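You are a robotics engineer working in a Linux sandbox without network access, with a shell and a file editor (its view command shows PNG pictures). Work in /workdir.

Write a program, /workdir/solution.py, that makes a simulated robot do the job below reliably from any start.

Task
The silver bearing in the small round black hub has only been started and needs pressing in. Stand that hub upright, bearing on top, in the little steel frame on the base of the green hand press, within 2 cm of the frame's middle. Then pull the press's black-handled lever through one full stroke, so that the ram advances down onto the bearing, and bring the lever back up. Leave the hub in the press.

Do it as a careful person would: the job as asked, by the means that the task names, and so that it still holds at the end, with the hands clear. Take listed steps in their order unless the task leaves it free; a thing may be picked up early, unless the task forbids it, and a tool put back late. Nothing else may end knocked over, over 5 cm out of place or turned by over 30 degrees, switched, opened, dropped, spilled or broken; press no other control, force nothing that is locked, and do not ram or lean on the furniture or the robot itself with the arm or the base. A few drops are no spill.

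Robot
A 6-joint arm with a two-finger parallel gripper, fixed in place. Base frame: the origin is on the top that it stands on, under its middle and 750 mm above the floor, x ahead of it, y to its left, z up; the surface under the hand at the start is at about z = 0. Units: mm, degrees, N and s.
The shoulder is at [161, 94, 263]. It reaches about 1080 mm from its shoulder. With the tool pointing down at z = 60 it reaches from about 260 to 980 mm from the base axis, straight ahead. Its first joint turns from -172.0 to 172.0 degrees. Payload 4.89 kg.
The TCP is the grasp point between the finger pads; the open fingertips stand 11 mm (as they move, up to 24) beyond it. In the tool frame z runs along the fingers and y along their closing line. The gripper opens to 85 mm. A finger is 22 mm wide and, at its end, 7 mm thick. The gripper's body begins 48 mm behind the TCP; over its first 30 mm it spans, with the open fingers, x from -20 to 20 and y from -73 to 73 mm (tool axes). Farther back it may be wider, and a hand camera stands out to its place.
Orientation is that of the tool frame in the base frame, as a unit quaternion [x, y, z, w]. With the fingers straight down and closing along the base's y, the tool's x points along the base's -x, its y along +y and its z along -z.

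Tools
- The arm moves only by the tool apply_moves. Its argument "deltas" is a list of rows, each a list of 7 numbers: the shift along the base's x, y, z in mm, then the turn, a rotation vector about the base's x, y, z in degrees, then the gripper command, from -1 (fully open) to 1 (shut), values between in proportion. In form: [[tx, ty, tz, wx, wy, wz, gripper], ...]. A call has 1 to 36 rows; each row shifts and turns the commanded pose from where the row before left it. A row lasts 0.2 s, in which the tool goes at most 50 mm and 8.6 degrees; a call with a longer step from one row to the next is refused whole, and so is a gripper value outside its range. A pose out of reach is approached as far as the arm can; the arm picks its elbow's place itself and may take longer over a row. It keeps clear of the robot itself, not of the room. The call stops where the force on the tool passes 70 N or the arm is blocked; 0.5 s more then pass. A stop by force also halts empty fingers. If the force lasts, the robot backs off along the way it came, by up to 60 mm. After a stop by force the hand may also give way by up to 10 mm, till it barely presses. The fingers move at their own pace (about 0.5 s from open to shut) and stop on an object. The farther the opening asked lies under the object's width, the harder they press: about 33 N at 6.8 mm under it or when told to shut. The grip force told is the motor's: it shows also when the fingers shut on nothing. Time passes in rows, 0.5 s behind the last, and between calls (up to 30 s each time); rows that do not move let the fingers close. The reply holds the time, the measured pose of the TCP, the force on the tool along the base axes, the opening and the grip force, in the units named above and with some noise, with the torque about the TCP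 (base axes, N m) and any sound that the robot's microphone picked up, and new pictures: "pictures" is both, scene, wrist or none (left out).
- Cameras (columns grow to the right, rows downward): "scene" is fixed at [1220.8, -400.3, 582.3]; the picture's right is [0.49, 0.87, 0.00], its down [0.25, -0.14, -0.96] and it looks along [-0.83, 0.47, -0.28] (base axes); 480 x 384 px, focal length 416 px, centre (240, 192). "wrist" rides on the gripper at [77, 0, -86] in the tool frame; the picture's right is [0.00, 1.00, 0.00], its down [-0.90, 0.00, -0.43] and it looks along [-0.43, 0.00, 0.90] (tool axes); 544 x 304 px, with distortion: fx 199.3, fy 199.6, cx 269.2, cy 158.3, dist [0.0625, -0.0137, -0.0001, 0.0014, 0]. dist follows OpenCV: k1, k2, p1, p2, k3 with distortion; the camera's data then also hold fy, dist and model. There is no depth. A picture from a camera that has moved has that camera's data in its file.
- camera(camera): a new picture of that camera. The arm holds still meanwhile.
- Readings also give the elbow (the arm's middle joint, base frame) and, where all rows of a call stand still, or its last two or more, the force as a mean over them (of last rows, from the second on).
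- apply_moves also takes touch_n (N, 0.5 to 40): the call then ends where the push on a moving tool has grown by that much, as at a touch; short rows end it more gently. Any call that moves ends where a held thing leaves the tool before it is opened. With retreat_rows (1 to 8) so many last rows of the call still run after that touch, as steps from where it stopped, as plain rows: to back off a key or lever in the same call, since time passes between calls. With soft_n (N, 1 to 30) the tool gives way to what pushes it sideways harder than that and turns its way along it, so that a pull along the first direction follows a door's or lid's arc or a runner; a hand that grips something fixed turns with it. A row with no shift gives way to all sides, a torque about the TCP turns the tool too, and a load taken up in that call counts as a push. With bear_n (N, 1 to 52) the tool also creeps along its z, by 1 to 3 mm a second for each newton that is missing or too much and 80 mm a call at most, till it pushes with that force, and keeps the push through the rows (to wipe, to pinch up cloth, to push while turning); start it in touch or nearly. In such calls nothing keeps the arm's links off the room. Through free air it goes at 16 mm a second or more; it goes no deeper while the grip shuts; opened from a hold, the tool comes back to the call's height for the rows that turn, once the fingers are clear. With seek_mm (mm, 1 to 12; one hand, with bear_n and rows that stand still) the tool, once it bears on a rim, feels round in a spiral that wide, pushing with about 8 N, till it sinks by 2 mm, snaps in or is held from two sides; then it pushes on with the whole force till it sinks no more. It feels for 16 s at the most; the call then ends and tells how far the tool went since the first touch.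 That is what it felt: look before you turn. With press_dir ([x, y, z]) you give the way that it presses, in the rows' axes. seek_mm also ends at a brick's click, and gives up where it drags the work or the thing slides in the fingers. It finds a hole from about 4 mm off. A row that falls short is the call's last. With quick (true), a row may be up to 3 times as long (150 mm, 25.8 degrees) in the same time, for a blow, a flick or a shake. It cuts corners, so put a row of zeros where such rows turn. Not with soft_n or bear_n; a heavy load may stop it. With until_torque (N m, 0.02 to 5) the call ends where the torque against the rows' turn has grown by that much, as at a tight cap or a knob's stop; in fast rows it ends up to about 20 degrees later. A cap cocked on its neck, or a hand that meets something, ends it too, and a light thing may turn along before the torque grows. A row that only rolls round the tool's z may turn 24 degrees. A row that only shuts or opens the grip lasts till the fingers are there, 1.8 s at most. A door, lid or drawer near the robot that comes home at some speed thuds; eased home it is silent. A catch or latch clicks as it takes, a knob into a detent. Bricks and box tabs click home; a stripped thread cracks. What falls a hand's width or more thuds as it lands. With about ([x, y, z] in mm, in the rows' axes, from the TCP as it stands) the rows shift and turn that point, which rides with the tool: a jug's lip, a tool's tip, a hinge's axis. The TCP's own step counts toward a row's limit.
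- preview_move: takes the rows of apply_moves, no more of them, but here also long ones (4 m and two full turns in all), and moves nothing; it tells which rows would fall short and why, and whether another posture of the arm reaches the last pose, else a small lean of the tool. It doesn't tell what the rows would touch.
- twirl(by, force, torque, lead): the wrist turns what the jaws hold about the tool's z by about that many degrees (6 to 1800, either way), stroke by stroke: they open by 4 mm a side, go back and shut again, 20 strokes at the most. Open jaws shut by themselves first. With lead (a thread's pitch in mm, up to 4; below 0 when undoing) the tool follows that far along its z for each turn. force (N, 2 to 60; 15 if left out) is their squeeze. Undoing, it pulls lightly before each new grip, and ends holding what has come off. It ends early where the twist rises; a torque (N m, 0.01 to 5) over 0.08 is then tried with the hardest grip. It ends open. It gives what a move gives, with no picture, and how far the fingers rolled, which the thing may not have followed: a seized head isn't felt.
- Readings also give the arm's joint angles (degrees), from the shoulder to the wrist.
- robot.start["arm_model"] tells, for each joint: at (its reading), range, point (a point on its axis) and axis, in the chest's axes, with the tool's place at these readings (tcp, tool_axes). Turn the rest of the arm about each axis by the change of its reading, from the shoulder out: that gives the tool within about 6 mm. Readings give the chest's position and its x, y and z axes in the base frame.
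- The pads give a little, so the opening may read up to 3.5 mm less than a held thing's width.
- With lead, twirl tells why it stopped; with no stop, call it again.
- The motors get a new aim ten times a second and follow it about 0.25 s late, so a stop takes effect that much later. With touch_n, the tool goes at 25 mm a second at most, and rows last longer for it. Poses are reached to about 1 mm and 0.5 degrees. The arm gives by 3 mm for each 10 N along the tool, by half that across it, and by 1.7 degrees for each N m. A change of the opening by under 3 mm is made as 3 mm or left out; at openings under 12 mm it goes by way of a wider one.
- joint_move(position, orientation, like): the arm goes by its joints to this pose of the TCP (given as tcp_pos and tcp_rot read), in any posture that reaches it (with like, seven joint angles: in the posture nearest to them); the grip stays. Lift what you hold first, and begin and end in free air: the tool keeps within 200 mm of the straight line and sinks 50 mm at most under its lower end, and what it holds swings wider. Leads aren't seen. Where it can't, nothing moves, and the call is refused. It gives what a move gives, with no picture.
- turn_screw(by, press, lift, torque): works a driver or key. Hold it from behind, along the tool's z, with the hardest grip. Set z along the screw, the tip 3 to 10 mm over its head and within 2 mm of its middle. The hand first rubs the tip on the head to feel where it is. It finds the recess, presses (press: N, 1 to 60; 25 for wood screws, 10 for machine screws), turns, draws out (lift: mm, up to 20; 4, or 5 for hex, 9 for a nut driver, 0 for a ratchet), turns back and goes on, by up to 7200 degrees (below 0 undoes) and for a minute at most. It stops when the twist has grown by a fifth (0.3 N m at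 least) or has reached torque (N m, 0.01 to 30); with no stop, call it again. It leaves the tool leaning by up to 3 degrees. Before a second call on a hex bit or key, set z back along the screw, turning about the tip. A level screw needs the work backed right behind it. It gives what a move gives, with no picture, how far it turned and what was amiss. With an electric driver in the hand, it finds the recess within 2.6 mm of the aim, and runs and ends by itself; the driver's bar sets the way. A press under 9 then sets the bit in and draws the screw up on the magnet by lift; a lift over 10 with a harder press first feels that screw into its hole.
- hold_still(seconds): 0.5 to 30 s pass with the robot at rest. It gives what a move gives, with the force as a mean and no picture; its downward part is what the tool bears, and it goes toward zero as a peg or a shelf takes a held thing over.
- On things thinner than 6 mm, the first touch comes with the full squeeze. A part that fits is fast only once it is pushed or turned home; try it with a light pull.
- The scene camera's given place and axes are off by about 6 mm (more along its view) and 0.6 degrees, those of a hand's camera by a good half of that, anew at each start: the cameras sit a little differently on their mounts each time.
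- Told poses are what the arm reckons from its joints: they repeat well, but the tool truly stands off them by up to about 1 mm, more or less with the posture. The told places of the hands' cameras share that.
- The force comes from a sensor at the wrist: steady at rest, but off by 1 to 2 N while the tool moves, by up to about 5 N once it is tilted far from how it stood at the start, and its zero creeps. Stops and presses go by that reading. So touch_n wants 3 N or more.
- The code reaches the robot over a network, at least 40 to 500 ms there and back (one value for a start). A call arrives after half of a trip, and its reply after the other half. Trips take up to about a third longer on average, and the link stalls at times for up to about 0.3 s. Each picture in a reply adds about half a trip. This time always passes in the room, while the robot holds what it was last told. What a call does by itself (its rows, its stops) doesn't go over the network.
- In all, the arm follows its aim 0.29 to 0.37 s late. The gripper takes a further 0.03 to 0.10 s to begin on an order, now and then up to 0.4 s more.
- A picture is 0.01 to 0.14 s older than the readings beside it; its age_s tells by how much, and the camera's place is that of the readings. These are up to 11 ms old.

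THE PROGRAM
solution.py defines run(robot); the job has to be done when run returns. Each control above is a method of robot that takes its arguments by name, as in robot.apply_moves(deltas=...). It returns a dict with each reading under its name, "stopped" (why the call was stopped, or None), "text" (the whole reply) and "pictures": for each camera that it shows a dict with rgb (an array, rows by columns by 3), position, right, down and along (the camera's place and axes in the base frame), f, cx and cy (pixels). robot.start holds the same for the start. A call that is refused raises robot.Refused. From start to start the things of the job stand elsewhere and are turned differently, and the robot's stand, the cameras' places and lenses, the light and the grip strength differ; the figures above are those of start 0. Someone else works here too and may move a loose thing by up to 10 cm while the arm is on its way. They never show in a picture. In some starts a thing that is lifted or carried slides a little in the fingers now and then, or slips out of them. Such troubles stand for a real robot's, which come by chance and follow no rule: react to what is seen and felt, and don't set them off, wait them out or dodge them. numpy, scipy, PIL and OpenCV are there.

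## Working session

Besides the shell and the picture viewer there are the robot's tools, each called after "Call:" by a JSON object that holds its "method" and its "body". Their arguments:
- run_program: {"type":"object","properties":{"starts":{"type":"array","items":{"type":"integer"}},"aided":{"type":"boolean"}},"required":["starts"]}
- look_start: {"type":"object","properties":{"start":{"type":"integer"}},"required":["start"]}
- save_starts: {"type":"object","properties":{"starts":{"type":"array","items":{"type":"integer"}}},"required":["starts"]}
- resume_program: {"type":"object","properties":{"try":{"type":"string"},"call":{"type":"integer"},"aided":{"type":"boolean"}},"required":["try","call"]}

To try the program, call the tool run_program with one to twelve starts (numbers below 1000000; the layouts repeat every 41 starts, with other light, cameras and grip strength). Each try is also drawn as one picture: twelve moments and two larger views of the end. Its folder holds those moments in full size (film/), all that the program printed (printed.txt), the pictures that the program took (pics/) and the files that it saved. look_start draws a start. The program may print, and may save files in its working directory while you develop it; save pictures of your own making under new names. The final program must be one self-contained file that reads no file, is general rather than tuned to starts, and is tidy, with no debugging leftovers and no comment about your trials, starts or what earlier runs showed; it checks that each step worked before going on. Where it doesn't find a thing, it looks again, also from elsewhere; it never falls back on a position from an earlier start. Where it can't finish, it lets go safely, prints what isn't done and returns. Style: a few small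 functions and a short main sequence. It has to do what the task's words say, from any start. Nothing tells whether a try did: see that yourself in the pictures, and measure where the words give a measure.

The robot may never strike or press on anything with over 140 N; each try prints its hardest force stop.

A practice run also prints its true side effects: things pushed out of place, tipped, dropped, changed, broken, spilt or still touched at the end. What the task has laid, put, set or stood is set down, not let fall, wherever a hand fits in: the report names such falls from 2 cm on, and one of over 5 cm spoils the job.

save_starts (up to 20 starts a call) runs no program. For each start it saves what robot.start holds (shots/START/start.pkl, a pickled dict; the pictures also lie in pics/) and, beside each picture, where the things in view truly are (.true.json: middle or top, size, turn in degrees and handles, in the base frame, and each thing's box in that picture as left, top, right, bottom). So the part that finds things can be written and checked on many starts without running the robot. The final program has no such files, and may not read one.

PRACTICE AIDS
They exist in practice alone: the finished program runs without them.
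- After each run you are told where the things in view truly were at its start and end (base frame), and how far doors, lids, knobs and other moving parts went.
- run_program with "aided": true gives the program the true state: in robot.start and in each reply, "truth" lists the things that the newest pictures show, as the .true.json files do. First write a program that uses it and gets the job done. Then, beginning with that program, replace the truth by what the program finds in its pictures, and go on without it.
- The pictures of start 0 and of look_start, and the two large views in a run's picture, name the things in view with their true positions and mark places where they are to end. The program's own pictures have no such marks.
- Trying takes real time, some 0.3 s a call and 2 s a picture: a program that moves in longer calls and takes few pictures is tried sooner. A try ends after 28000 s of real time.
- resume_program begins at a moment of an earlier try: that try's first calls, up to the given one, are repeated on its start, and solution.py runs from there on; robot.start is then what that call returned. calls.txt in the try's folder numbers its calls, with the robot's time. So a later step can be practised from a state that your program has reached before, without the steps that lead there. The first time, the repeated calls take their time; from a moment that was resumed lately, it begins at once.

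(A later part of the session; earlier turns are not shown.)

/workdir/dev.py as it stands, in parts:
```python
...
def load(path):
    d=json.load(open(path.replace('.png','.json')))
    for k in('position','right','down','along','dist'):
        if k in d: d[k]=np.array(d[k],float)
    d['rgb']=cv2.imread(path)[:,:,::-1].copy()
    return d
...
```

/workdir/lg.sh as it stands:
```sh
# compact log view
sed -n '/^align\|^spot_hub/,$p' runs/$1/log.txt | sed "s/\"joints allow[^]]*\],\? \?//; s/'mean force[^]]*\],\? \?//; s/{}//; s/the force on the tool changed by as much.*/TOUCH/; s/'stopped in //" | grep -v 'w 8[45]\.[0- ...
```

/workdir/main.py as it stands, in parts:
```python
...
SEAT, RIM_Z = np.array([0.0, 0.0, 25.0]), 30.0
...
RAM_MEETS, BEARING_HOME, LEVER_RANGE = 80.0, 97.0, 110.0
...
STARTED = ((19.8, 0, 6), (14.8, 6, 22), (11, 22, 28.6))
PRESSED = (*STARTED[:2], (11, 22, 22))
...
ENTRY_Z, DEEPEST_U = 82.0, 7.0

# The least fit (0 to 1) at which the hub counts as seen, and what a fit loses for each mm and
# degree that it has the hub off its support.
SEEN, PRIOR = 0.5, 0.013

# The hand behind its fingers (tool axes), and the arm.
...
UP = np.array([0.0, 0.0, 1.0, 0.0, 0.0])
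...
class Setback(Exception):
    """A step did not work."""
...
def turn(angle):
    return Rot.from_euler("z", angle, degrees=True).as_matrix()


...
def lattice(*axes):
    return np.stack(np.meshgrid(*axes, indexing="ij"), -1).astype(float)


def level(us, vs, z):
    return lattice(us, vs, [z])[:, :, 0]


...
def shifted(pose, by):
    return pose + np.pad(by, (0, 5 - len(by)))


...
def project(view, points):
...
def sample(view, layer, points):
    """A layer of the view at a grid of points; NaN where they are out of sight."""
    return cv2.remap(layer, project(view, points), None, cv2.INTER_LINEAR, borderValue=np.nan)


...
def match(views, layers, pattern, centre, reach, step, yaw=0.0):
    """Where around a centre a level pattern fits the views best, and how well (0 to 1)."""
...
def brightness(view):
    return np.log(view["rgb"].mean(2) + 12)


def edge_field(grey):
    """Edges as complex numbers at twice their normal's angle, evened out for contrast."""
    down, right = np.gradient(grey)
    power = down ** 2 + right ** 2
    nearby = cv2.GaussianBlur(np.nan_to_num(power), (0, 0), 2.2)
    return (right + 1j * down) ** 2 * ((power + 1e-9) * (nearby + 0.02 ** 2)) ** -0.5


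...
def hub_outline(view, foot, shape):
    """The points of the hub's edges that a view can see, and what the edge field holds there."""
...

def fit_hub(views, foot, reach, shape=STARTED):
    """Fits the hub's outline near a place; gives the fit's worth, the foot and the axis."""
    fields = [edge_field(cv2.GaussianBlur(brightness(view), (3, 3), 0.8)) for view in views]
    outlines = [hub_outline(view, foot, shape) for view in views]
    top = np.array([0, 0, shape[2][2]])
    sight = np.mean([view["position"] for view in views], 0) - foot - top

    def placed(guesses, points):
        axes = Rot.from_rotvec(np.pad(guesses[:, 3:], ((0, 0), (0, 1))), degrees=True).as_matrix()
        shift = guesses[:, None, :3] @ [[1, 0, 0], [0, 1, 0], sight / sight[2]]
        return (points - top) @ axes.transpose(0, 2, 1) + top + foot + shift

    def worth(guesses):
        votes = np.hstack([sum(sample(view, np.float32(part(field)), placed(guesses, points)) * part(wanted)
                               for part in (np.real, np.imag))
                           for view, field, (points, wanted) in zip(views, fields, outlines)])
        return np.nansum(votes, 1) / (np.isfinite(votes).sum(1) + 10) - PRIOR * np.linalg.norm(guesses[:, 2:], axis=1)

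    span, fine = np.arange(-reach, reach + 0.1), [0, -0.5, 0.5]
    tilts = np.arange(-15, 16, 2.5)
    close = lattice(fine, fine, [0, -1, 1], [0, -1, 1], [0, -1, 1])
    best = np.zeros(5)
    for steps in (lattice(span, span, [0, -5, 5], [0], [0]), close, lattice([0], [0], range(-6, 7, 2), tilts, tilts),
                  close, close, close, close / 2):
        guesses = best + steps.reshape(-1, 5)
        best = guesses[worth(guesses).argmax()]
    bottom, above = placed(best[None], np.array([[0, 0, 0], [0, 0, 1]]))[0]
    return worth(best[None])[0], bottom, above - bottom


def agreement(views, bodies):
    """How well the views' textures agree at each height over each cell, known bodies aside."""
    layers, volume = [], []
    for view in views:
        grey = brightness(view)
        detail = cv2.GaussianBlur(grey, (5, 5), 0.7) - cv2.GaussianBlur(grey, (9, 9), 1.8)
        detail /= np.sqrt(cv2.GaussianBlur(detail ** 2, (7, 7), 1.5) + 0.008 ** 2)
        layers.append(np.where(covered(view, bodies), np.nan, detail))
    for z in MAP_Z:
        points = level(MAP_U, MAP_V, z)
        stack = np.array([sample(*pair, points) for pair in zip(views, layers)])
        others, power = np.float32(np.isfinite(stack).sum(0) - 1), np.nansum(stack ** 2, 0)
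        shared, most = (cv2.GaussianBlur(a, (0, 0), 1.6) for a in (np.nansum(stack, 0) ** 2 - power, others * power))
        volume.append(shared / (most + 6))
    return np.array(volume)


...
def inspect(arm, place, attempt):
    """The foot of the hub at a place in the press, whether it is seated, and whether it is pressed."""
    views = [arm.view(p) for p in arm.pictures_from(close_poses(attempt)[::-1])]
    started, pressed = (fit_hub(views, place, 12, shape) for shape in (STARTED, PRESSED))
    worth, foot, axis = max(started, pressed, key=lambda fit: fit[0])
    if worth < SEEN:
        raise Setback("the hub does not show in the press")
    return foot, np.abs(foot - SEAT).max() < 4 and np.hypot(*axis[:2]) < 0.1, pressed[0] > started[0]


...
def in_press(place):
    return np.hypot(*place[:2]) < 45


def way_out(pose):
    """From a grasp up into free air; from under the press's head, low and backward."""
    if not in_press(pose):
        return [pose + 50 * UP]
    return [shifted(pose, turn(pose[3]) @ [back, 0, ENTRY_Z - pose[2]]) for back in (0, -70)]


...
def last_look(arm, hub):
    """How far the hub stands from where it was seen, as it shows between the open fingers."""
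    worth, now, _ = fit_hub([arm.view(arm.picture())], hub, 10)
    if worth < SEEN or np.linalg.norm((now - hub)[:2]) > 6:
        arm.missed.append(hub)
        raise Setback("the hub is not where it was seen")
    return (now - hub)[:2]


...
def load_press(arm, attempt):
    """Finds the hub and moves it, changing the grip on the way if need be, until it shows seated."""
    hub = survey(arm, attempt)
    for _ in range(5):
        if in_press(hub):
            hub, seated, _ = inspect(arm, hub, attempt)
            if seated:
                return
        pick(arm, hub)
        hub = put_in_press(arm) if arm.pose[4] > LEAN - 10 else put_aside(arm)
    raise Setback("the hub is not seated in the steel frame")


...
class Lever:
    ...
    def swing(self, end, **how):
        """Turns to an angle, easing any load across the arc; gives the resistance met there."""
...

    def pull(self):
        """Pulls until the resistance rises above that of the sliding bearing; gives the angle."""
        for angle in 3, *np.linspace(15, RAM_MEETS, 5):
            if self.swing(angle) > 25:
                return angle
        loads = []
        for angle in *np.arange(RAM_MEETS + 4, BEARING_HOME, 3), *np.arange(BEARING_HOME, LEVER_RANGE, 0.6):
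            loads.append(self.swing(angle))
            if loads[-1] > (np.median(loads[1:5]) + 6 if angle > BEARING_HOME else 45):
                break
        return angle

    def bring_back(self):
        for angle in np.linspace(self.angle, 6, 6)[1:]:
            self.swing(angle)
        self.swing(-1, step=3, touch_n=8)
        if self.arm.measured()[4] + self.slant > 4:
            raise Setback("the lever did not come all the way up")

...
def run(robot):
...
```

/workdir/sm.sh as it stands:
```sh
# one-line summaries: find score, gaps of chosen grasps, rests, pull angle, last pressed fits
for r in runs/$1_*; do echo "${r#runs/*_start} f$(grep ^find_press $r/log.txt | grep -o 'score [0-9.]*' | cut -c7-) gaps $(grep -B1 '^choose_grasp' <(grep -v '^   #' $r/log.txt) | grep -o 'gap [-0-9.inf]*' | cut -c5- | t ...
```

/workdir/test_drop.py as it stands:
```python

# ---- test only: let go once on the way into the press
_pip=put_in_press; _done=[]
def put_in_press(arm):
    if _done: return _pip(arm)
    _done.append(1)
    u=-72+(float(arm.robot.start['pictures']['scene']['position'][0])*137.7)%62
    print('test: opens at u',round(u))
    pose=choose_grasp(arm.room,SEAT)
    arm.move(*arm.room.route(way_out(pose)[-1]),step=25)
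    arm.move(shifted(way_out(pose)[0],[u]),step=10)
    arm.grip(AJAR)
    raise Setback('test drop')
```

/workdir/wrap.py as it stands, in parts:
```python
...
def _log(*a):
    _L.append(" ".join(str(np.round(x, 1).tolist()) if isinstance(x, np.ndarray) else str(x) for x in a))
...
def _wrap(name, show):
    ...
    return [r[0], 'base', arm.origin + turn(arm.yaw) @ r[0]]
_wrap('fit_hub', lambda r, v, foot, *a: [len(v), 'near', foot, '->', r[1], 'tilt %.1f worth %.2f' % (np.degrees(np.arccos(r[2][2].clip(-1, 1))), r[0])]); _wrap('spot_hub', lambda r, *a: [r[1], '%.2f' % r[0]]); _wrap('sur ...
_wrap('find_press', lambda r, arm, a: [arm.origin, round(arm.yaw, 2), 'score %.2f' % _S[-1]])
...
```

Call:
{"method": "run_program", "body": {"starts": [2054,2056,2060,2884,2898], "aided": true}}

```text
start 2054: the program ran to its end; ended at 361 s after 455 calls; force stops 0; side effects: hub tipped; red-dot spindle hub was let fall 3 cm into its place; picture: runs/022_start2054/film.png
truly, at the start (base frame, mm): red-dot spindle hub middle [488.0, 21.0, 11.0], turned -45.0 degrees; press anvil top [615.0, 92.0, 25.0], turned -45.0 degrees; press lever middle [691.0, 111.0, 326.0], turned to -0.0 degrees (shut 0.0, open 110.0); press ram middle [615.0, 92.0, 165.0], slid to 0.0 (shut 0.0, open 50.0)
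truly, at the end (base frame, mm): red-dot spindle hub middle [625.0, 96.0, 45.0], turned -68.0 degrees; press anvil top [615.0, 92.0, 25.0], turned -45.0 degrees; press lever middle [691.0, 111.0, 326.0], turned to -0.0 degrees (shut 0.0, open 110.0); press ram middle [615.0, 92.0, 165.0], slid to 0.0 (shut 0.0, open 50.0); white spacer middle [542.0, 34.0, 18.0], turned -45.0 degrees; white spacer middle [540.0, 65.0, 18.0], turned -45.0 degrees; white spacer middle [496.0, 74.0, 18.0], turned -45.0 degrees; white spacer middle [580.0, 13.0, 18.0], turned -45.0 degrees; white spacer middle [591.0, -28.0, 18.0], turned -45.0 degrees; white spacer middle [487.0, 103.0, 18.0], turned -45.0 degrees; red-dot hub bearing middle [638.0, 101.0, 43.0], slid to 0.0 (shut 0.0, open 7.0); lid middle [686.0, 0.0, 41.0], turned -45.0 degrees; parts tub middle [686.0, 0.0, 21.0], turned -45.0 degrees; lamp head middle [339.0, 106.0, 28.0], turned -42.0 degrees; colour dial middle [421.0, 223.0, 64.0], turned to 0.0 degrees (shut 0.0, open 200.0); lamp head middle [269.0, 49.0, 28.0], turned -39.0 degrees
truly, parts that move: press lever turns from 0 (shut) to 110 (open) degrees: -0 at the start, -0 to -0 on the way, -0 at the end; press ram slides from 0 (shut) to 50 (open) mm: 0 at the start, 0 to 0 on the way, 0 at the end; curing box drawer slides from 0 (shut) to 170 (open) mm: 0 at the start, 0 to 0 on the way, 0 at the end; red-dot hub bearing slides from 0 (shut) to 7 (open) mm: 0 at the start, 0 to 0 on the way, 0 at the end; colour dial turns from 0 (shut) to 200 (open) degrees: 0 at the start, 0 to 0 on the way, 0 at the end
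test: opens at u -28
Setback: test drop.
Setback: the fingers lost their hold.
Setback: no upright hub is in sight.
Setback: no upright hub is in sight.
Setback: no upright hub is in sight.
Setback: no upright hub is in sight.
Setback: no upright hub is in sight.
Not done: standing the hub in its frame, the lever's stroke, the check that the bearing is in.

start 2056: the program ran to its end; ended at 406 s after 443 calls; force stops 0; side effects: hub tipped; spacer tipped; spacer was pushed out of place; red-dot spindle hub was let fall 4 cm into its place; picture: runs/022_start2056/film.png
truly, at the start (base frame, mm): red-dot spindle hub middle [436.0, 77.0, 11.0], turned 135.0 degrees; press anvil top [615.0, 92.0, 25.0], turned -45.0 degrees; press lever middle [691.0, 112.0, 326.0], turned to -0.0 degrees (shut 0.0, open 110.0); press ram middle [615.0, 92.0, 165.0], slid to 0.0 (shut 0.0, open 50.0)
truly, at the end (base frame, mm): red-dot spindle hub middle [526.0, 0.0, 19.0], turned 149.0 degrees; press anvil top [615.0, 92.0, 25.0], turned -45.0 degrees; press lever middle [691.0, 112.0, 326.0], turned to -0.0 degrees (shut 0.0, open 110.0); press ram middle [615.0, 92.0, 165.0], slid to 0.0 (shut 0.0, open 50.0); red-dot hub bearing middle [536.0, 5.0, 11.0], slid to 0.0 (shut 0.0, open 7.0); white spacer middle [510.0, 36.0, 8.0], turned 113.0 degrees; white spacer middle [543.0, 68.0, 18.0], turned -45.0 degrees; white spacer middle [498.0, 77.0, 18.0], turned -45.0 degrees; white spacer middle [583.0, 16.0, 18.0], turned -45.0 degrees; white spacer middle [594.0, -25.0, 18.0], turned -45.0 degrees; white spacer middle [490.0, 106.0, 18.0], turned -45.0 degrees; lid middle [689.0, 3.0, 41.0], turned -45.0 degrees; parts tub middle [689.0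, 3.0, 21.0], turned -45.0 degrees; lamp head middle [339.0, 106.0, 28.0], turned -42.0 degrees; colour dial middle [421.0, 223.0, 64.0], turned to 0.0 degrees (shut 0.0, open 200.0); lamp head middle [269.0, 50.0, 28.0], turned -39.0 degrees
truly, parts that move: press lever turns from 0 (shut) to 110 (open) degrees: -0 at the start, -0 to -0 on the way, -0 at the end; press ram slides from 0 (shut) to 50 (open) mm: 0 at the start, 0 to 0 on the way, 0 at the end; curing box drawer slides from 0 (shut) to 170 (open) mm: 0 at the start, 0 to 0 on the way, 0 at the end; curing box start button slides from 0 (shut) to 4 (open) mm: -0 at the start, -0 to -0 on the way, -0 at the end; red-dot hub bearing slides from 0 (shut) to 7 (open) mm: 0 at the start, 0 to 0 on the way, 0 at the end; colour dial turns from 0 (shut) to 200 (open) degrees: 0 at the start, 0 to 0 on the way, 0 at the end
test: opens at u -63
Setback: test drop.
Setback: no upright hub is in sight.
Setback: no upright hub is in sight.
Setback: no upright hub is in sight.
Setback: no upright hub is in sight.
Setback: no upright hub is in sight.
Setback: no upright hub is in sight.
Not done: standing the hub in its frame, the lever's stroke, the check that the bearing is in.

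start 2060: the program ran to its end; ended at 879 s after 738 calls; force stops 0; side effects: none; picture: runs/022_start2060/film.png
truly, at the start (base frame, mm): red-dot spindle hub middle [311.0, -310.0, 11.0], turned -172.0 degrees; press anvil top [500.0, -370.0, 25.0], turned -90.0 degrees; press lever middle [567.0, -410.0, 326.0], turned to -0.0 degrees (shut 0.0, open 110.0)
truly, at the end (base frame, mm): red-dot spindle hub middle [502.0, -371.0, 36.0], turned -165.0 degrees; press anvil top [500.0, -370.0, 25.0], turned -90.0 degrees; press lever middle [567.0, -410.0, 326.0], turned to -0.0 degrees (shut 0.0, open 110.0); press ram middle [500.0, -370.0, 165.0], slid to 0.0 (shut 0.0, open 50.0); lid middle [486.0, -485.0, 41.0], turned -90.0 degrees; white spacer middle [399.0, -438.0, 18.0], turned -90.0 degrees; alcohol pad middle [276.0, -600.0, 7.0], turned -90.0 degrees; board brush middle [210.0, -570.0, 17.0], turned -90.0 degrees; parts tub middle [486.0, -485.0, 21.0], turned -90.0 degrees; white spacer middle [420.0, -401.0, 18.0], turned -90.0 degrees; white spacer middle [408.0, -359.0, 18.0], turned -90.0 degrees; red-dot hub bearing middle [502.0, -371.0, 43.0], slid to 6.6 (shut 0.0, open 7.0); white spacer middle [429.0, -336.0, 18.0], turned -90.0 degrees; white spacer middle [404.0, -298.0, 18.0], turned -90.0 degrees; curing box drawer middle [538.0, -720.0, 34.0], slid to 0.0 (shut 0.0, open 170.0); white spacer middle [418.0, -272.0, 18.0], turned -90.0 degrees
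truly, parts that move: press lever turns from 0 (shut) to 110 (open) degrees: -0 at the start, -0 to 99.6 on the way, -0 at the end; press ram slides from 0 (shut) to 50 (open) mm: 0 at the start, 0 to 43.5 on the way, 0 at the end; curing box drawer slides from 0 (shut) to 170 (open) mm: 0 at the start, 0 to 0 on the way, 0 at the end; curing box start button slides from 0 (shut) to 4 (open) mm: -0 at the start, -0 to -0 on the way, -0 at the end; red-dot hub bearing slides from 0 (shut) to 7 (open) mm: 0 at the start, 0 to 6.6 on the way, 6.6 at the end; colour dial turns from 0 (shut) to 200 (open) degrees: 0 at the start, 0 to 0 on the way, 0 at the end
test: opens at u -20
Setback: test drop.
Setback: the fingers lost their hold.
Setback: the fingers lost their hold.
Setback: the fingers lost their hold.
Setback: the fingers lost their hold.
Setback: the fingers lost their hold.
Setback: the fingers lost their hold.
Done: the hub stands in the press, its bearing is pressed in and the lever is up.

start 2884: the program ran to its end; ended at 227 s after 211 calls; force stops 0; side effects: none; picture: runs/022_start2884/film.png
truly, at the start (base frame, mm): red-dot spindle hub middle [470.0, -26.0, 11.0], turned 53.0 degrees; press anvil top [615.0, 92.0, 25.0], turned -45.0 degrees; press lever middle [691.0, 112.0, 326.0], turned to -0.0 degrees (shut 0.0, open 110.0)
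truly, at the end (base frame, mm): red-dot spindle hub middle [616.0, 92.0, 36.0], turned 73.0 degrees; press anvil top [615.0, 92.0, 25.0], turned -45.0 degrees; press lever middle [691.0, 112.0, 326.0], turned to -0.0 degrees (shut 0.0, open 110.0); lid middle [656.0, -29.0, 41.0], turned -45.0 degrees; press ram middle [615.0, 92.0, 165.0], slid to 0.0 (shut 0.0, open 50.0); white spacer middle [561.0, -58.0, 18.0], turned -45.0 degrees; parts tub middle [656.0, -29.0, 21.0], turned -45.0 degrees; alcohol pad middle [620.0, -229.0, 7.0], turned -45.0 degrees; white spacer middle [550.0, -17.0, 18.0], turned -45.0 degrees; board brush middle [552.0, -254.0, 17.0], turned -45.0 degrees; white spacer middle [512.0, 4.0, 18.0], turned -45.0 degrees; red-dot hub bearing middle [616.0, 92.0, 43.0], slid to 6.6 (shut 0.0, open 7.0); white spacer middle [511.0, 36.0, 18.0], turned -45.0 degrees; sponge middle [637.0, -346.0, 15.0]; white spacer middle [466.0, 45.0, 18.0], turned -45.0 degrees; white spacer middle [457.0, 73.0, 18.0], turned -45.0 degrees
truly, parts that move: press lever turns from 0 (shut) to 110 (open) degrees: -0 at the start, -0 to 99.7 on the way, -0 at the end; press ram slides from 0 (shut) to 50 (open) mm: 0 at the start, 0 to 43.5 on the way, 0 at the end; red-dot hub bearing slides from 0 (shut) to 7 (open) mm: 0 at the start, 0 to 6.6 on the way, 6.6 at the end; curing box drawer slides from 0 (shut) to 170 (open) mm: 0 at the start, 0 to 0 on the way, 0 at the end; curing box start button slides from 0 (shut) to 4 (open) mm: -0 at the start, -0 to -0 on the way, -0 at the end; colour dial turns from 0 (shut) to 200 (open) degrees: 0 at the start, 0 to 0 on the way, 0 at the end
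test: opens at u -49
Setback: test drop.
Done: the hub stands in the press, its bearing is pressed in and the lever is up.

start 2898: the program ran to its end; ended at 406 s after 469 calls; force stops 0; side effects: hub tipped; spacer tipped; spacer was pushed out of place; red-dot spindle hub was let fall 3 cm into its place; picture: runs/022_start2898/film.png
truly, at the start (base frame, mm): red-dot spindle hub middle [422.0, 20.0, 11.0], turned -42.0 degrees; press anvil top [615.0, 92.0, 25.0], turned -45.0 degrees; press lever middle [691.0, 112.0, 326.0], turned to -0.0 degrees (shut 0.0, open 110.0); motor clamp pads middle [347.0, 503.0, 168.0], slid to -0.0 (shut 0.0, open 4.0); motor clamp middle [358.0, 514.0, 163.0], turned to 95.0 degrees (shut 0.0, open 95.0); motor clamp catch middle [254.0, 410.0, 107.0], slid to -0.0 (shut 0.0, open 9.0)
truly, at the end (base frame, mm): red-dot spindle hub middle [503.0, -16.0, 18.0], turned 82.0 degrees; press anvil top [615.0, 92.0, 25.0], turned -45.0 degrees; press lever middle [691.0, 112.0, 326.0], turned to -0.0 degrees (shut 0.0, open 110.0); press ram middle [615.0, 92.0, 165.0], slid to 0.0 (shut 0.0, open 50.0); white spacer middle [511.0, 36.0, 18.0], turned -45.0 degrees; red-dot hub bearing middle [515.0, -9.0, 14.0], slid to 0.0 (shut 0.0, open 7.0); white spacer middle [550.0, -17.0, 18.0], turned -45.0 degrees; white spacer middle [478.0, 4.0, 8.0], turned -68.0 degrees; white spacer middle [466.0, 45.0, 18.0], turned -45.0 degrees; white spacer middle [457.0, 73.0, 18.0], turned -45.0 degrees; white spacer middle [561.0, -58.0, 18.0], turned -45.0 degrees; lid middle [656.0, -29.0, 41.0], turned -45.0 degrees; parts tub middle [656.0, -29.0, 21.0], turned -45.0 degrees; lamp head middle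 [339.0, 106.0, 28.0], turned -41.0 degrees; colour dial middle [421.0, 223.0, 64.0], turned to 0.0 degrees (shut 0.0, open 200.0); lamp head middle [269.0, 50.0, 28.0], turned -39.0 degrees
truly, parts that move: press lever turns from 0 (shut) to 110 (open) degrees: -0 at the start, -0 to -0 on the way, -0 at the end; motor clamp pads slides from 0 (shut) to 4 (open) mm: -0 at the start, -0 to -0 on the way, -0 at the end; motor clamp turns from 0 (shut) to 95 (open) degrees: 95 at the start, 95 to 95 on the way, 95 at the end; motor clamp catch slides from 0 (shut) to 9 (open) mm: -0 at the start, -0 to -0 on the way, -0 at the end; press ram slides from 0 (shut) to 50 (open) mm: 0 at the start, 0 to 0 on the way, 0 at the end; curing box drawer slides from 0 (shut) to 170 (open) mm: 0 at the start, 0 to 0 on the way, 0 at the end; curing box start button slides from 0 (shut) to 4 (open) mm: -0 at the start, -0 to -0 on the way, -0 at the end; red-dot hub bearing slides from 0 (shut) to 7 (open) mm: 0 at the start, 0 to 0 on the way, 0 at the end
Setback: the hub is not where it was seen.
Setback: the hand did not get through.
test: opens at u -43
Setback: test drop.
Setback: no upright hub is in sight.
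Setback: no upright hub is in sight.
Setback: no upright hub is in sight.
Setback: no upright hub is in sight.
Not done: standing the hub in its frame, the lever's stroke, the check that the bearing is in.
```

```bash
cd /workdir; for s in 2054 2060; do echo $s; bash lg.sh 022_start$s all 200 | awk '/^spot_hub/{n++} n>=2' | sed 's/ aim \[[^]]*\]//; s/{row.*TOUCH.*/T/' | head -15 | cut -c1-140; done; echo; bash lg.sh 022_start2898 all 200 | grep -B6 -A2 "did not get" | sed 's/ aim \[[^]]*\]//' | cut -c1-140
```

```text
2054
spot_hub [-292.5,-234,14] 0.42   # 136 T tilt 14)] | [-41.3,-0.5,29]
fit_hub 2 near [-43.5,0,25] -> [-39.1,-1.1,30.6] tilt 11.6 worth 0.81   # 142 T tilt 14)] | [-41.3,-0.5,29]
fit_hub 2 near [-43.5,0,25] -> [-38.5,-1.8,27.5] tilt 0.5 worth 0.54
inspect (array([-39.12223545, -1.10459986, 30.58388828]),False_,False_)
best [-48.5,-1.1,61.6,0,58] gap 16.2 31
   # 145 122.2 8 at [-48.4,-0.7,112] g 0.1 F [-1.1,0.4,-0.1] w 60.5  
   # 146 125.2 7 at [-48.4,-1.1,61.7] g 0.2 F [-1.4,0.1,-0.3] w 60.5  
   # 147 126.5 1 at [-48.5,-1.1,61.9] g 27.4 F [-1.6,0.1,0.5] w 30.1  
   # 148 128.0 3 at [-48.7,-0.9,111.7] g 21.5 F [-1.3,0.1,-1] w 0.0  {row 3': 'the held thing left the tool; the commanded pose is now the m
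pick SETBACK the fingers lost their hold
   # 149 129.2 1 at [-48.7,-1.1,111.7] g 0.1 F [-1.2,-0.1,-0.8] w 38.8  
   # 150 130.8 4 at [-49.1,-0.8,163] g 0.2 F [-4.6,0.5,-2.5] w 39.1  
   # 152 135.4 12 at [-234.5,-241.9,286.4] g 0.1 F [-0.3,-1.3,0.1] w 38.8  
spot_hub [-294,-234,14] 0.40   # 209 T tilt 96)] | [9.6,-3.1,34]
survey SETBACK no upright hub is in sight
2060
spot_hub [-3,-1.5,25] 0.76   # 255 T tilt 11)] | [-2.4,-0.3,28]
fit_hub 2 near [-3,-1.5,25] -> [-1.7,-0.3,22.5] tilt 1.8 worth 0.74   # 261 T tilt 11)] | [-2.4,-0.3,28]
fit_hub 2 near [-3,-1.5,25] -> [-1.7,-0.3,27.6] tilt 4.6 worth 0.79
inspect (array([-1.72247602,-0.31747581,27.57116592]),True_,True_)
   # 263 302.8 15 at [35.9,-39.7,387.8] g 0.0 F [-0.3,-0.3,0.7] w 60.4  
   # 264 305.6 4 at [80.7,-39.6,381.3] g 0.1 F [-0,0.6,-0.6] w 60.4  
   # 265 307.1 1 at [80.8,-39.1,381.4] g 40.1 F [-0.7,3.9,-0.2] w 24.0  
   # 266 308.5 2 at [70.3,-39.3,383.7] g 39.8 F [1.8,4.9,-1.2] w 24.0  
   # 267 310.5 5 at [24.3,-39.4,387.7] g 40.0 F [2.4,3.5,0.6] w 24.0  
   # 268 312.6 6 at [-36.7,-39.7,377.6] g 39.7 F [2.3,1.9,0] w 24.0  
   # 269 314.8 6 at [-92.5,-39.6,351.2] g 39.5 F [4,-0.3,-0.1] w 24.0  
   # 270 317.0 6 at [-139.1,-39.5,310] g 39.8 F [3.5,1.1,1.9] w 24.0  
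   # 271 319.1 6 at [-172.1,-39.6,257.8] g 39.3 F [5.7,3.7,1.9] w 24.0  
   # 272 320.5 2 at [-177.9,-39.4,243.7] g 39.4 F [6.8,2.1,2.3] w 24.0  
   # 273 321.9 2 at [-181.6,-39.7,232.9] g 39.6 F [5.4,1.4,2.6] w 24.0  

spot_hub [-291,-231,14] 0.40   # 129 T tilt 0)] | [-171.5,146.7,0]
best [-181,141.6,31,25,58] gap -3.1 31
best [-169,144.2,34.9,160,20] gap 3.9 432
   # 133 118.4 22 at [-168.6,143.8,85] g 0.1 F [0.1,-0.4,1.6] w 39.6  
fit_hub 1 near [-172.5,145.5,0] -> [-171.4,147.3,0.5] tilt 0.0 worth 0.99   # 134 T tilt 0)] | [-171.5,146.7,0]
   # 135 120.9 6 at [-167.7,145.4,64.5] g 0.0 F [-0.5,0.5,2.1] w 39.6  {row 4': "TOUCH
pick SETBACK the hand did not get through
   # 136 121.9 1 at [-167.6,145.3,64.5] g 0.1 F [-0.7,0.3,1.3] w 39.6  
   # 137 123.5 4 at [-167.8,145.3,114.7] g 0.0 F [0.2,0.4,1.1] w 39.6  
```

```bash
cd /workdir; bash lg.sh 022_start2060 all 200 | sed 's/ aim \[[^]]*\]//; s/{row.*TOUCH.*/T/' | awk '/^fit_hub 2/{f=1} f' | head -14 | cut -c1-150; echo ...; bash lg.sh 022_start2060 all 200 | grep "^fit_hub\|SETBACK\|^pull\|^lower" | sed 's/near \[[^]]*\] //' | cut -c1-110 | tail -32; bash lg.sh 022_start2060 all 200 | grep -A3 "# 273 " | sed 's/ aim \[[^]]*\]//' | cut -c1-200
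```

```text
fit_hub 2 near [-7.5,-1.5,25] -> [-7.1,-0.2,26.5] tilt 0.7 worth 0.56   # 157 T tilt 14)] | [-10.4,-0.3,29]
fit_hub 2 near [-7.5,-1.5,25] -> [-9.4,0.1,29.6] tilt 4.3 worth 0.52
inspect (array([-7.1370859 ,-0.18835732,26.50217799]),False_,False_)
best [-16.5,-0.2,57.5,0,58] gap 12.1 31
   # 160 171.5 8 at [-85.9,0.1,82.7] g 0.0 F [2.4,1.2,2.6] w 60.4  
   # 161 176.5 11 at [-16.6,-0.2,57.3] g 0.0 F [2.6,2.1,2.4] w 60.4  
   # 162 178.0 1 at [-16.6,-0.2,57.3] g 40.0 F [2.5,1.4,2.6] w 30.0  
   # 163 180.2 6 at [-86,0.2,82.4] g 39.8 F [2,1.5,1.3] w 30.0  
best [-9.3,0,56,0,58] gap 9.2 31
   # 166 182.1 2 at [-79.6,-0.1,82] g 40.1 F [2.1,1.7,1.2] w 30.0  
   # 167 185.9 7 at [-9.2,-0.1,81.9] g 39.4 F [2,1.8,1.3] w 30.0  
   # 168 187.3 2 at [-9.1,-0.1,82] g 39.9 F [2,1.9,1.3] w 30.0  
   # 169 191.3 16 at [-9,-0.4,57.5] g 39.6 F [2.3,1.9,3] w 30.0  T
lower 1.4833278649156014
...
fit_hub 1 -> [-188.3,59.8,0.5] tilt 0.7 worth 1.15   # 68 T tilt 0)] | [-188.6,60.1,0]
lower 0.5392917263829773
fit_hub 1 -> [-128.9,17.8,0.5] tilt 0.5 worth 1.04   # 82 T tilt 0)] | [-130.4,18.3,0]
fit_hub 2 -> [-7.1,-0.2,26.5] tilt 0.7 worth 0.56   # 157 T tilt 14)] | [-10.4,-0.3,29]
fit_hub 2 -> [-9.4,0.1,29.6] tilt 4.3 worth 0.52
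lower 1.4833278649156014
fit_hub 2 -> [-1.6,-0.9,28.1] tilt 3.5 worth 0.65   # 177 T tilt 11)] | [-3.4,-0.3,29]
fit_hub 2 -> [-1.7,-0.8,29] tilt 2.1 worth 0.56
stroke SETBACK the fingers lost their hold
fit_hub 2 -> [-1.7,-0.3,22.5] tilt 1.8 worth 0.74   # 261 T tilt 11)] | [-2.4,-0.3,28]
fit_hub 2 -> [-1.7,-0.3,27.6] tilt 4.6 worth 0.79
stroke SETBACK the fingers lost their hold
fit_hub 2 -> [-2.4,-1.6,24.5] tilt 0.0 worth 0.74   # 345 T tilt 11)] | [-2.4,-0.3,28]
fit_hub 2 -> [-2.2,-1,28.1] tilt 4.0 worth 0.77
stroke SETBACK the fingers lost their hold
fit_hub 2 -> [-1.8,-1.3,24] tilt 0.0 worth 0.79   # 429 T tilt 11)] | [-2.4,-0.3,28]
fit_hub 2 -> [-2.7,-0.9,28.6] tilt 4.5 worth 0.82
stroke SETBACK the fingers lost their hold
fit_hub 2 -> [-2,-1.4,22.5] tilt 2.0 worth 0.74   # 513 T tilt 11)] | [-2.4,-0.3,28]
fit_hub 2 -> [-2.5,-1.3,28.6] tilt 4.5 worth 0.80
stroke SETBACK the fingers lost their hold
fit_hub 2 -> [-1.7,-1,22.5] tilt 1.1 worth 0.76   # 597 T tilt 11)] | [-2.4,-0.3,29]
fit_hub 2 -> [-2.7,-1,28.6] tilt 5.0 worth 0.82
stroke SETBACK the fingers lost their hold
fit_hub 2 -> [-2.4,-1,24] tilt 0.7 worth 0.78   # 681 T tilt 11)] | [-2.4,-0.3,29]
fit_hub 2 -> [-3.5,-0.8,28.6] tilt 6.0 worth 0.81
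lower 3.2833278649155986
fit_hub 2 -> [2,-1,20] tilt 1.6 worth 0.75   # 701 T tilt 0)] | [2.6,-0.2,25]
fit_hub 2 -> [2.8,-0.8,25] tilt 0.0 worth 0.93
pull 100.6
fit_hub 2 -> [2.9,-1.9,19] tilt 1.8 worth 0.75   # 737 T tilt 0)] | [2.6,-0.2,25]
fit_hub 2 -> [3,-1,25] tilt 0.0 worth 0.95
   # 273 321.9 2 at [-181.6,-39.7,232.9] g 39.6 F [5.4,1.4,2.6] w 24.0  
   # 274 323.2 2 at [-184.1,-39.9,224.3] g 40.0 F [5.1,5.8,16.5] w 24.0  
   # 275 324.6 2 at [-185,-39.7,219.2] g 39.7 F [12.1,11.2,40.1] w 24.0  
   # 276 326.0 2 at [-189.7,-37.8,198.5] g 32.5 F [2.3,2.1,1.9] w 0.0  {row 2': 'the held thing left the tool; the commanded pose is now the measured one'}
```

```bash
cd /workdir
cat > e19.py <<'E'
from main import *
import data,glob,re,pickle
out=[]
for r in sorted(glob.glob('runs/0[12]*_start*')):
    if int(r[5:8])<16 or not glob.glob(r+'/map*.pkl'): continue
    try: arm,P=data.run(r[5:])
    except Exception as e: print(r,e); continue
    by={p['call']:p for p in P}; calls=[]; last=None
    for l in open(r+'/log.txt'):
        k=re.match(r'\s+# (\d+) pic',l)
        if k: calls.append(int(k[1]))
        k=re.match(r'fit_hub (\d) near (\[.*?\])',l)
        if k and last!=calls[-1]:
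            last=calls[-1]; ps=[by[c] for c in calls[-int(k[1]):]]
            pressed=any(x.startswith('pull') for x in open(r+'/log.txt').read().split('# %d pic'%last)[0].split('\n'))
            if ps[-1]['foot'] is None: continue
            out.append(dict(run=r[5:],call=last,views=[dict(p['view'],rgb=np.float16(p['view']['rgb'])) for p in ps],near=np.array(eval(k[2]),float),foot=ps[-1]['foot'],tilt=ps[-1]['tilt'],pressed=pressed))
pickle.dump(out,open('tmp/insp.pkl','wb'))
print(len(out),[(d['run'],d['call'],d['tilt'],len(d['views'])) for d in out if d['tilt']>2])
ims=[]
for d in [d for d in out if len(d['views'])==2 and d['tilt']>2][:5]+[d for d in out if d['run']=='022_start2060' and d['call']>700]:
    ims.append(np.vstack([cv2.resize(np.uint8(255*(cv2.getRectSubPix(np.uint8(np.nan_to_num(v['rgb'])),(70,70),tuple(map(float,project(v,d['foot']+[0,0,11]))))[...,::-1]/255)**.7),None,fx=3,fy=3,interpolation=cv2.INTER_CUBIC) for v in d['views']]))
cv2.imwrite('tmp/t.jpg',np.hstack(ims))
E
python3 e19.py; python3 - <<'E'
import re,glob,numpy as np
M=[]
for r in sorted(glob.glob('/workdir/runs/0[12][0-9]_*/log.txt')):
    if int(r[14:17])<19: continue
    L=[]
    for l in open(r):
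        m=re.search(r'at (\[.*?\]) aim .* g ([\d.]+) F (\[.*?\]) w (2[345]\.\d)',l)
        if m:
            at=np.array(eval(m[1]));F=np.array(eval(m[3]));o=(at-[28,-40,168])/220
            a=np.degrees(np.arctan2(-o[0],o[2]))+14; L.append((a,F@np.cross([0,1,0],o)))
        if l.startswith('pull'): break
    L=np.array(L)
    if len(L): M.append([L[L[:,0]<81,1].max(),L[L[:,0]<98,1].max(),L[-1,1]])
print(np.sort(M,0).round().astype(int).T[:,[0,1,10,20,-3,-2,-1]])
E
```

```text
185 [('018_start16', 64, 12, 2), ('020_start2072', 141, 113, 1), ('020_start2072', 206, 113, 1), ('020_start2072', 272, 113, 1), ('022_start2054', 142, 14, 2), ('022_start2060', 157, 14, 2), ('022_start2060', 177, 11, 2), ('022_start2060', 261, 11, 2), ('022_start2060', 345, 11, 2), ('022_start2060', 429, 11, 2), ('022_start2060', 513, 11, 2), ('022_start2060', 597, 11, 2), ('022_start2060', 681, 11, 2)]
[[ 2  2  2  3  4  7 12]
 [ 6  7  9 11 13 15 43]
 [-2 -2  0 17 21 21 22]]
```

View /workdir/tmp/t.jpg

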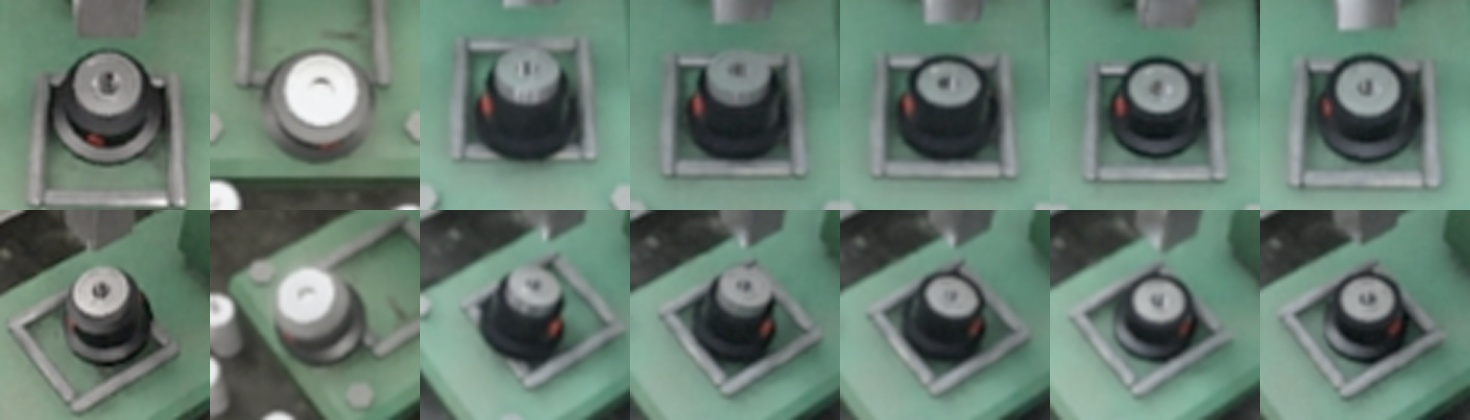

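```bash
cd /workdir; cat > e20.py <<'E'
from main import *
import main,pickle,sys,time
D=[d for d in pickle.load(open('tmp/insp.pkl','rb')) if len(d['views'])==2]
def fit(views,foot,shape,tilt0,prior,reach=12):
    fields = [edge_field(cv2.GaussianBlur(brightness(view), (3, 3), 0.8)) for view in views]
    outlines = [hub_outline(view, foot, shape) for view in views]
    def placed(g, points):
        axes = Rot.from_rotvec(np.pad(g[:, 3:], ((0, 0), (0, 1))), degrees=True).as_matrix()
        return (points-[0,0,20]) @ axes.transpose(0, 2, 1)+[0,0,20] + foot + g[:,None,:3]
    def worth(g):
        votes = np.hstack([sum(sample(view, np.float32(part(field)), placed(g, points)) * part(wanted) for part in (np.real, np.imag)) for view, field, (points, wanted) in zip(views, fields, outlines)])
        return np.nansum(votes, 1) / (np.isfinite(votes).sum(1) + 10)
    best=np.array([0,0,20*np.sin(np.radians(np.hypot(*tilt0))),*tilt0]); span=np.arange(-reach,reach+.1); fine=[0,-.5,.5]
    for steps in lattice(span,span,[0],[0],[0]),lattice(fine,fine,[0],[0],[0]),lattice(fine,fine,[0],[0],[0])/2:
        g=best+steps.reshape(-1,5); w=worth(g); best=g[w.argmax()]
    return w.max(),placed(best[None],np.zeros((1,3)))[0,0]
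R=[]
for d in D:
    views=[dict(v,rgb=np.float32(v['rgb'])) for v in d['views']]
    near=d['near']*[1,1,0]+SEAT
    up=max((fit(views,near,s,[0,0],0) for s in (STARTED,PRESSED)),key=lambda f:f[0])
    t=max(((*fit(views,near,s,12*np.array([np.cos(a),np.sin(a)]),0),round(np.degrees(a))) for s in (STARTED,PRESSED) for a in np.radians(range(0,360,45))),key=lambda f:f[0])
    if d['tilt']>2: print(d['run'],d['call'],d['tilt'],d['foot'].round(1),'up %.2f tilted %.2f'%(up[0],t[0]),t[1].round(1),t[2])
    else: R.append([up[0],up[0]-t[0],np.abs(up[1]-d['foot']).max()])
print(len(R),np.percentile(R,[0,5,50,95,100],axis=0).round(2).T)
E
time python3 e20.py
```

```text
018_start16 64 12 [ 7.   0.5 29. ] up 0.60 tilted 1.03 [ 8.9 -0.3 29.6] 270
022_start2054 142 14 [-41.3  -0.5  29. ] up 0.58 tilted 0.95 [-38.6  -1.5  29.6] 270
022_start2060 157 14 [-10.4  -0.3  29. ] up 0.54 tilted 0.67 [-12.2  -0.7  29.6] 90
022_start2060 177 11 [-3.4 -0.3 29. ] up 0.59 tilted 0.70 [-5.9 -1.  29.6] 90
022_start2060 261 11 [-2.4 -0.3 28. ] up 0.72 tilted 0.86 [-5.2 -1.  29.6] 90
022_start2060 345 11 [-2.4 -0.3 28. ] up 0.74 tilted 0.86 [-5.7 -1.2 29.6] 90
022_start2060 429 11 [-2.4 -0.3 28. ] up 0.78 tilted 0.92 [-5.4 -1.  29.6] 90
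022_start2060 513 11 [-2.4 -0.3 28. ] up 0.73 tilted 0.90 [-5.2 -1.2 29.6] 90
022_start2060 597 11 [-2.4 -0.3 29. ] up 0.74 tilted 0.92 [-5.4 -1.2 29.6] 90
022_start2060 681 11 [-2.4 -0.3 29. ] up 0.77 tilted 0.90 [-5.9 -1.  29.6] 90
81 [[0.73 0.78 0.9  1.05 1.12]
 [0.03 0.08 0.18 0.3  0.31]
 [0.07 0.23 0.76 1.38 1.71]]
real	1m4.551s
user	0m59.297s
sys	0m8.479s
```

```bash
cd /workdir; python3 - <<'E'
s=open('main.py').read()
a=s.index('def fit_hub('); b=s.index('def agreement(')
s=s[:a]+'''def fit_hub(views, foot, reach, shape=STARTED, tilt=LEVEL):
    """How well, and where near a place, the hub's outline fits. A tilted hub rests on its flange's
    edge; what counts as its foot is straight below its boss."""
    fields = [edge_field(cv2.GaussianBlur(brightness(view), (3, 3), 0.8)) for view in views]
    outlines = [hub_outline(view, foot, shape) for view in views]
    boss, tilted = np.array([0, 0, 17]), Rot.from_rotvec(tilt, degrees=True)

    def worth(feet):
        votes = np.hstack([
            sum(sample(view, np.float32(part(field)), feet[:, None] + boss + tilted.apply(points - boss)) * part(wanted)
                for part in (np.real, np.imag))
            for view, field, (points, wanted) in zip(views, fields, outlines)])
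        return np.nansum(votes, 1) / (np.isfinite(votes).sum(1) + 10)

    foot = foot + [0, 0, shape[0][0] * np.sin(tilted.magnitude())]
    for span in np.arange(-reach, reach + 0.1), np.arange(-1, 1.1, 0.25):
        feet = foot + level(span, span, 0).reshape(-1, 3)
        foot = feet[worth(feet).argmax()]
    return worth(foot[None])[0], foot


'''+s[b:]
s=s.replace('''# The least fit (0 to 1) at which the hub counts as seen, and what a fit loses for each mm and
# degree that it has the hub off its support.
SEEN, PRIOR = 0.5, 0.013
''','''# How the hub may rest (rotation vectors), and the least fit (0 to 1) at which it counts as seen.
LEVEL = (0, 0, 0)
ON_RIM = [(12 * np.cos(a), 12 * np.sin(a), 0) for a in np.radians(range(0, 360, 45))]
SEEN = 0.5
''')
s=s.replace('''    started, pressed = (fit_hub(views, place, 12, shape) for shape in (STARTED, PRESSED))
    worth, foot, axis = max(started, pressed, key=lambda fit: fit[0])
    if worth < SEEN:
        raise Setback("the hub does not show in the press")
    return foot, np.abs(foot - SEAT).max() < 4 and np.hypot(*axis[:2]) < 0.1, pressed[0] > started[0]
''','''    fits = [(*fit_hub(views, place, 12, shape, tilt), shape, tilt)
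            for shape in (STARTED, PRESSED) for tilt in (LEVEL, *ON_RIM)]
    worth, foot, shape, tilt = max(fits, key=lambda fit: fit[0] + 0.04 * (fit[3] == LEVEL))
    if worth < SEEN:
        raise Setback("the hub does not show in the press")
    return foot, tilt == LEVEL and np.abs(foot - SEAT).max() < 4.5, shape == PRESSED
''')
s=s.replace("worth, now, _ = fit_hub(","worth, now = fit_hub(")
s=s.replace('''    return np.hypot(*place[:2]) < 45''','''    return np.hypot(*place[:2]) < 60''')
s=s.replace('''    if not in_press(pose):
        return [pose + 50 * UP]
    return [shifted(pose, turn(pose[3]) @ [back, 0, ENTRY_Z - pose[2]]) for back in (0, -70)]
''','''    if not in_press(pose):
        return [pose + UP * max(CARRY_Z - pose[2], 25)]
    return [shifted(pose, turn(pose[3]) @ [back, 0, CARRY_Z - pose[2]]) for back in (0, np.hypot(*pose[:2]) - 80)]
''')
s=s.replace("ENTRY_Z","CARRY_Z")
open('main.py','w').write(s)
E
cat > e21.py <<'E'
import main as M, main_v6 as O, pickle, numpy as np
D=[d for d in pickle.load(open('tmp/insp.pkl','rb')) if len(d['views'])==1]
R=[];F=[]
for d in D:
    views=[dict(v,rgb=np.float32(v['rgb'])) for v in d['views']]
    a=M.fit_hub(views,d['near'],10); b=O.fit_hub(views,d['near'],10)
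    r=views[0]['right'][:2]; f=np.array([-r[1],r[0]])
    if np.linalg.norm((d['foot']-d['near'])[:2])<8: R.append([a[0],b[0],(a[1]-d['foot'])[:2]@f,(b[1]-d['foot'])[:2]@f,(d['near']-d['foot'])[:2]@f,(a[1]-d['foot'])[:2]@r,(d['near']-d['foot'])[:2]@r,d['foot'][2]-d['near'][2]])
    else: F.append([a[0],b[0]])
print(len(R)); 
for n,r in zip('new old fwd_new fwd_old fwd_survey side_new side_survey dz'.split(),np.percentile(R,[0,5,50,95,100],axis=0).round(2).T): print(n,r)
print(np.round(F,2).T)
E
python3 e21.py
```

```text
87
new [0.76 0.85 1.01 1.15 1.24]
old [0.82 0.86 1.03 1.16 1.25]
fwd_new [-4.28 -2.64 -0.59  2.2   3.13]
fwd_old [-4.17 -2.44 -0.46  2.04  2.79]
fwd_survey [-2.39 -1.57  0.11  2.08  5.06]
side_new [-1.85 -1.06  0.26  1.61  2.1 ]
side_survey [-2.21 -1.26  0.04  1.53  4.06]
dz [-0. -0.  0.  0.  0.]
[[0.27 0.33 0.42 0.32 0.24 0.24 0.36]
 [0.27 0.33 0.42 0.32 0.24 0.24 0.36]]
```

```bash
cd /workdir; cat >> e21.py <<'E'
R=np.array(R)
for w in 0,.3,.5,.7,1: 
    f=w*R[:,2]+(1-w)*R[:,4]; s=w*R[:,5]+(1-w)*R[:,6]; print(w,np.round([np.sqrt((f**2).mean()),f.min(),f.max(),np.sqrt((s**2).mean()),abs(s).max()],2))
print(np.sort(np.hypot(R[:,2]-R[:,4],R[:,5]-R[:,6]))[-8:].round(1))
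E
python3 e21.py | tail -6
```

```text
0 [ 1.22 -2.39  5.06  0.96  4.06]
0.3 [ 1.16 -2.06  4.48  0.79  3.1 ]
0.5 [ 1.19 -2.65  4.09  0.73  2.46]
0.7 [ 1.25 -3.3   3.71  0.73  2.01]
1 [ 1.41 -4.28  3.13  0.83  2.1 ]
[2.4 2.5 2.8 2.9 3.3 3.3 3.3 4.6]
```

```bash
cd /workdir; python3 - <<'E'
s=open('main.py').read()
a=s.index('    def pull(self):'); b=s.index('    def bring_back(')
s=s[:a]+'''    def pull(self):
        """Pulls until the resistance rises above that of the sliding bearing; gives the angle."""
        loads = []
        for angle in 3, *np.linspace(15, RAM_MEETS, 5), *np.linspace(RAM_MEETS + 2, BEARING_HOME, 13):
            loads.append(self.swing(angle))
            if loads[-1] > 24:
                return angle
        for angle in np.arange(BEARING_HOME + 0.6, LEVER_RANGE, 0.6):
            if self.swing(angle) > np.median(loads[-8:]) + 6:
                break
        return angle

'''+s[b:]
s=s.replace('''    """How far the hub stands from where it was seen, as it shows between the open fingers."""''','''    """The shift from where the hub was seen to midway to where it shows between the open fingers."""''')
s=s.replace("    return (now - hub)[:2]\n","    return (now - hub)[:2] / 2\n")
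s=s.replace('''    for _ in range(5):
        if in_press(hub):
            hub, seated, _ = inspect(arm, hub, attempt)
            if seated:
                return''','''    for moves in range(6):
        if in_press(hub):
            hub, seated, _ = inspect(arm, hub, attempt)
            if seated and moves:
                return''')
s=s.replace('''    fits = [(*fit_hub(views, place, 12''','''    fits = [(*fit_hub(views, SEAT + [*place[:2], 0], 12''')
open('main.py','w').write(s)
s=open('wrap.py').read()
s=s.replace("""_wrap('fit_hub', lambda r, v, foot, *a: [len(v), 'near', foot, '->', r[1], 'tilt %.1f worth %.2f' % (np.degrees(np.arccos(r[2][2].clip(-1, 1))), r[0])]); ""","""_fit = fit_hub; _F = []
def fit_hub(v, foot, reach, *a):
    r = _fit(v, foot, reach, *a); _F.append(r)
    if len(v) == 1 or len(_F) == 18:
        b = max(_F, key=lambda f: f[0]); w = [f[0] for f in _F]
        _log('fit_hub', len(v), 'near', foot, '->', b[1], 'worth', '/'.join('%.2f' % x for x in ([w[0], max(w[1:9]), w[9], max(w[10:])] if len(w) == 18 else w))); _F.clear()
    return r
""")
open('wrap.py','w').write(s)
E
sed -i "s/'worth \[0-9.\]\*'/'worth [0-9.\/]*'/; s/ f\$(grep ^find_press \$r\/log.txt | grep -o 'score \[0-9.\]\*' | cut -c7-)//" sm.sh; cat main.py wrap.py test_drop.py > solution.py; cp main.py main_v7.py
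```

```text
(no output)
```

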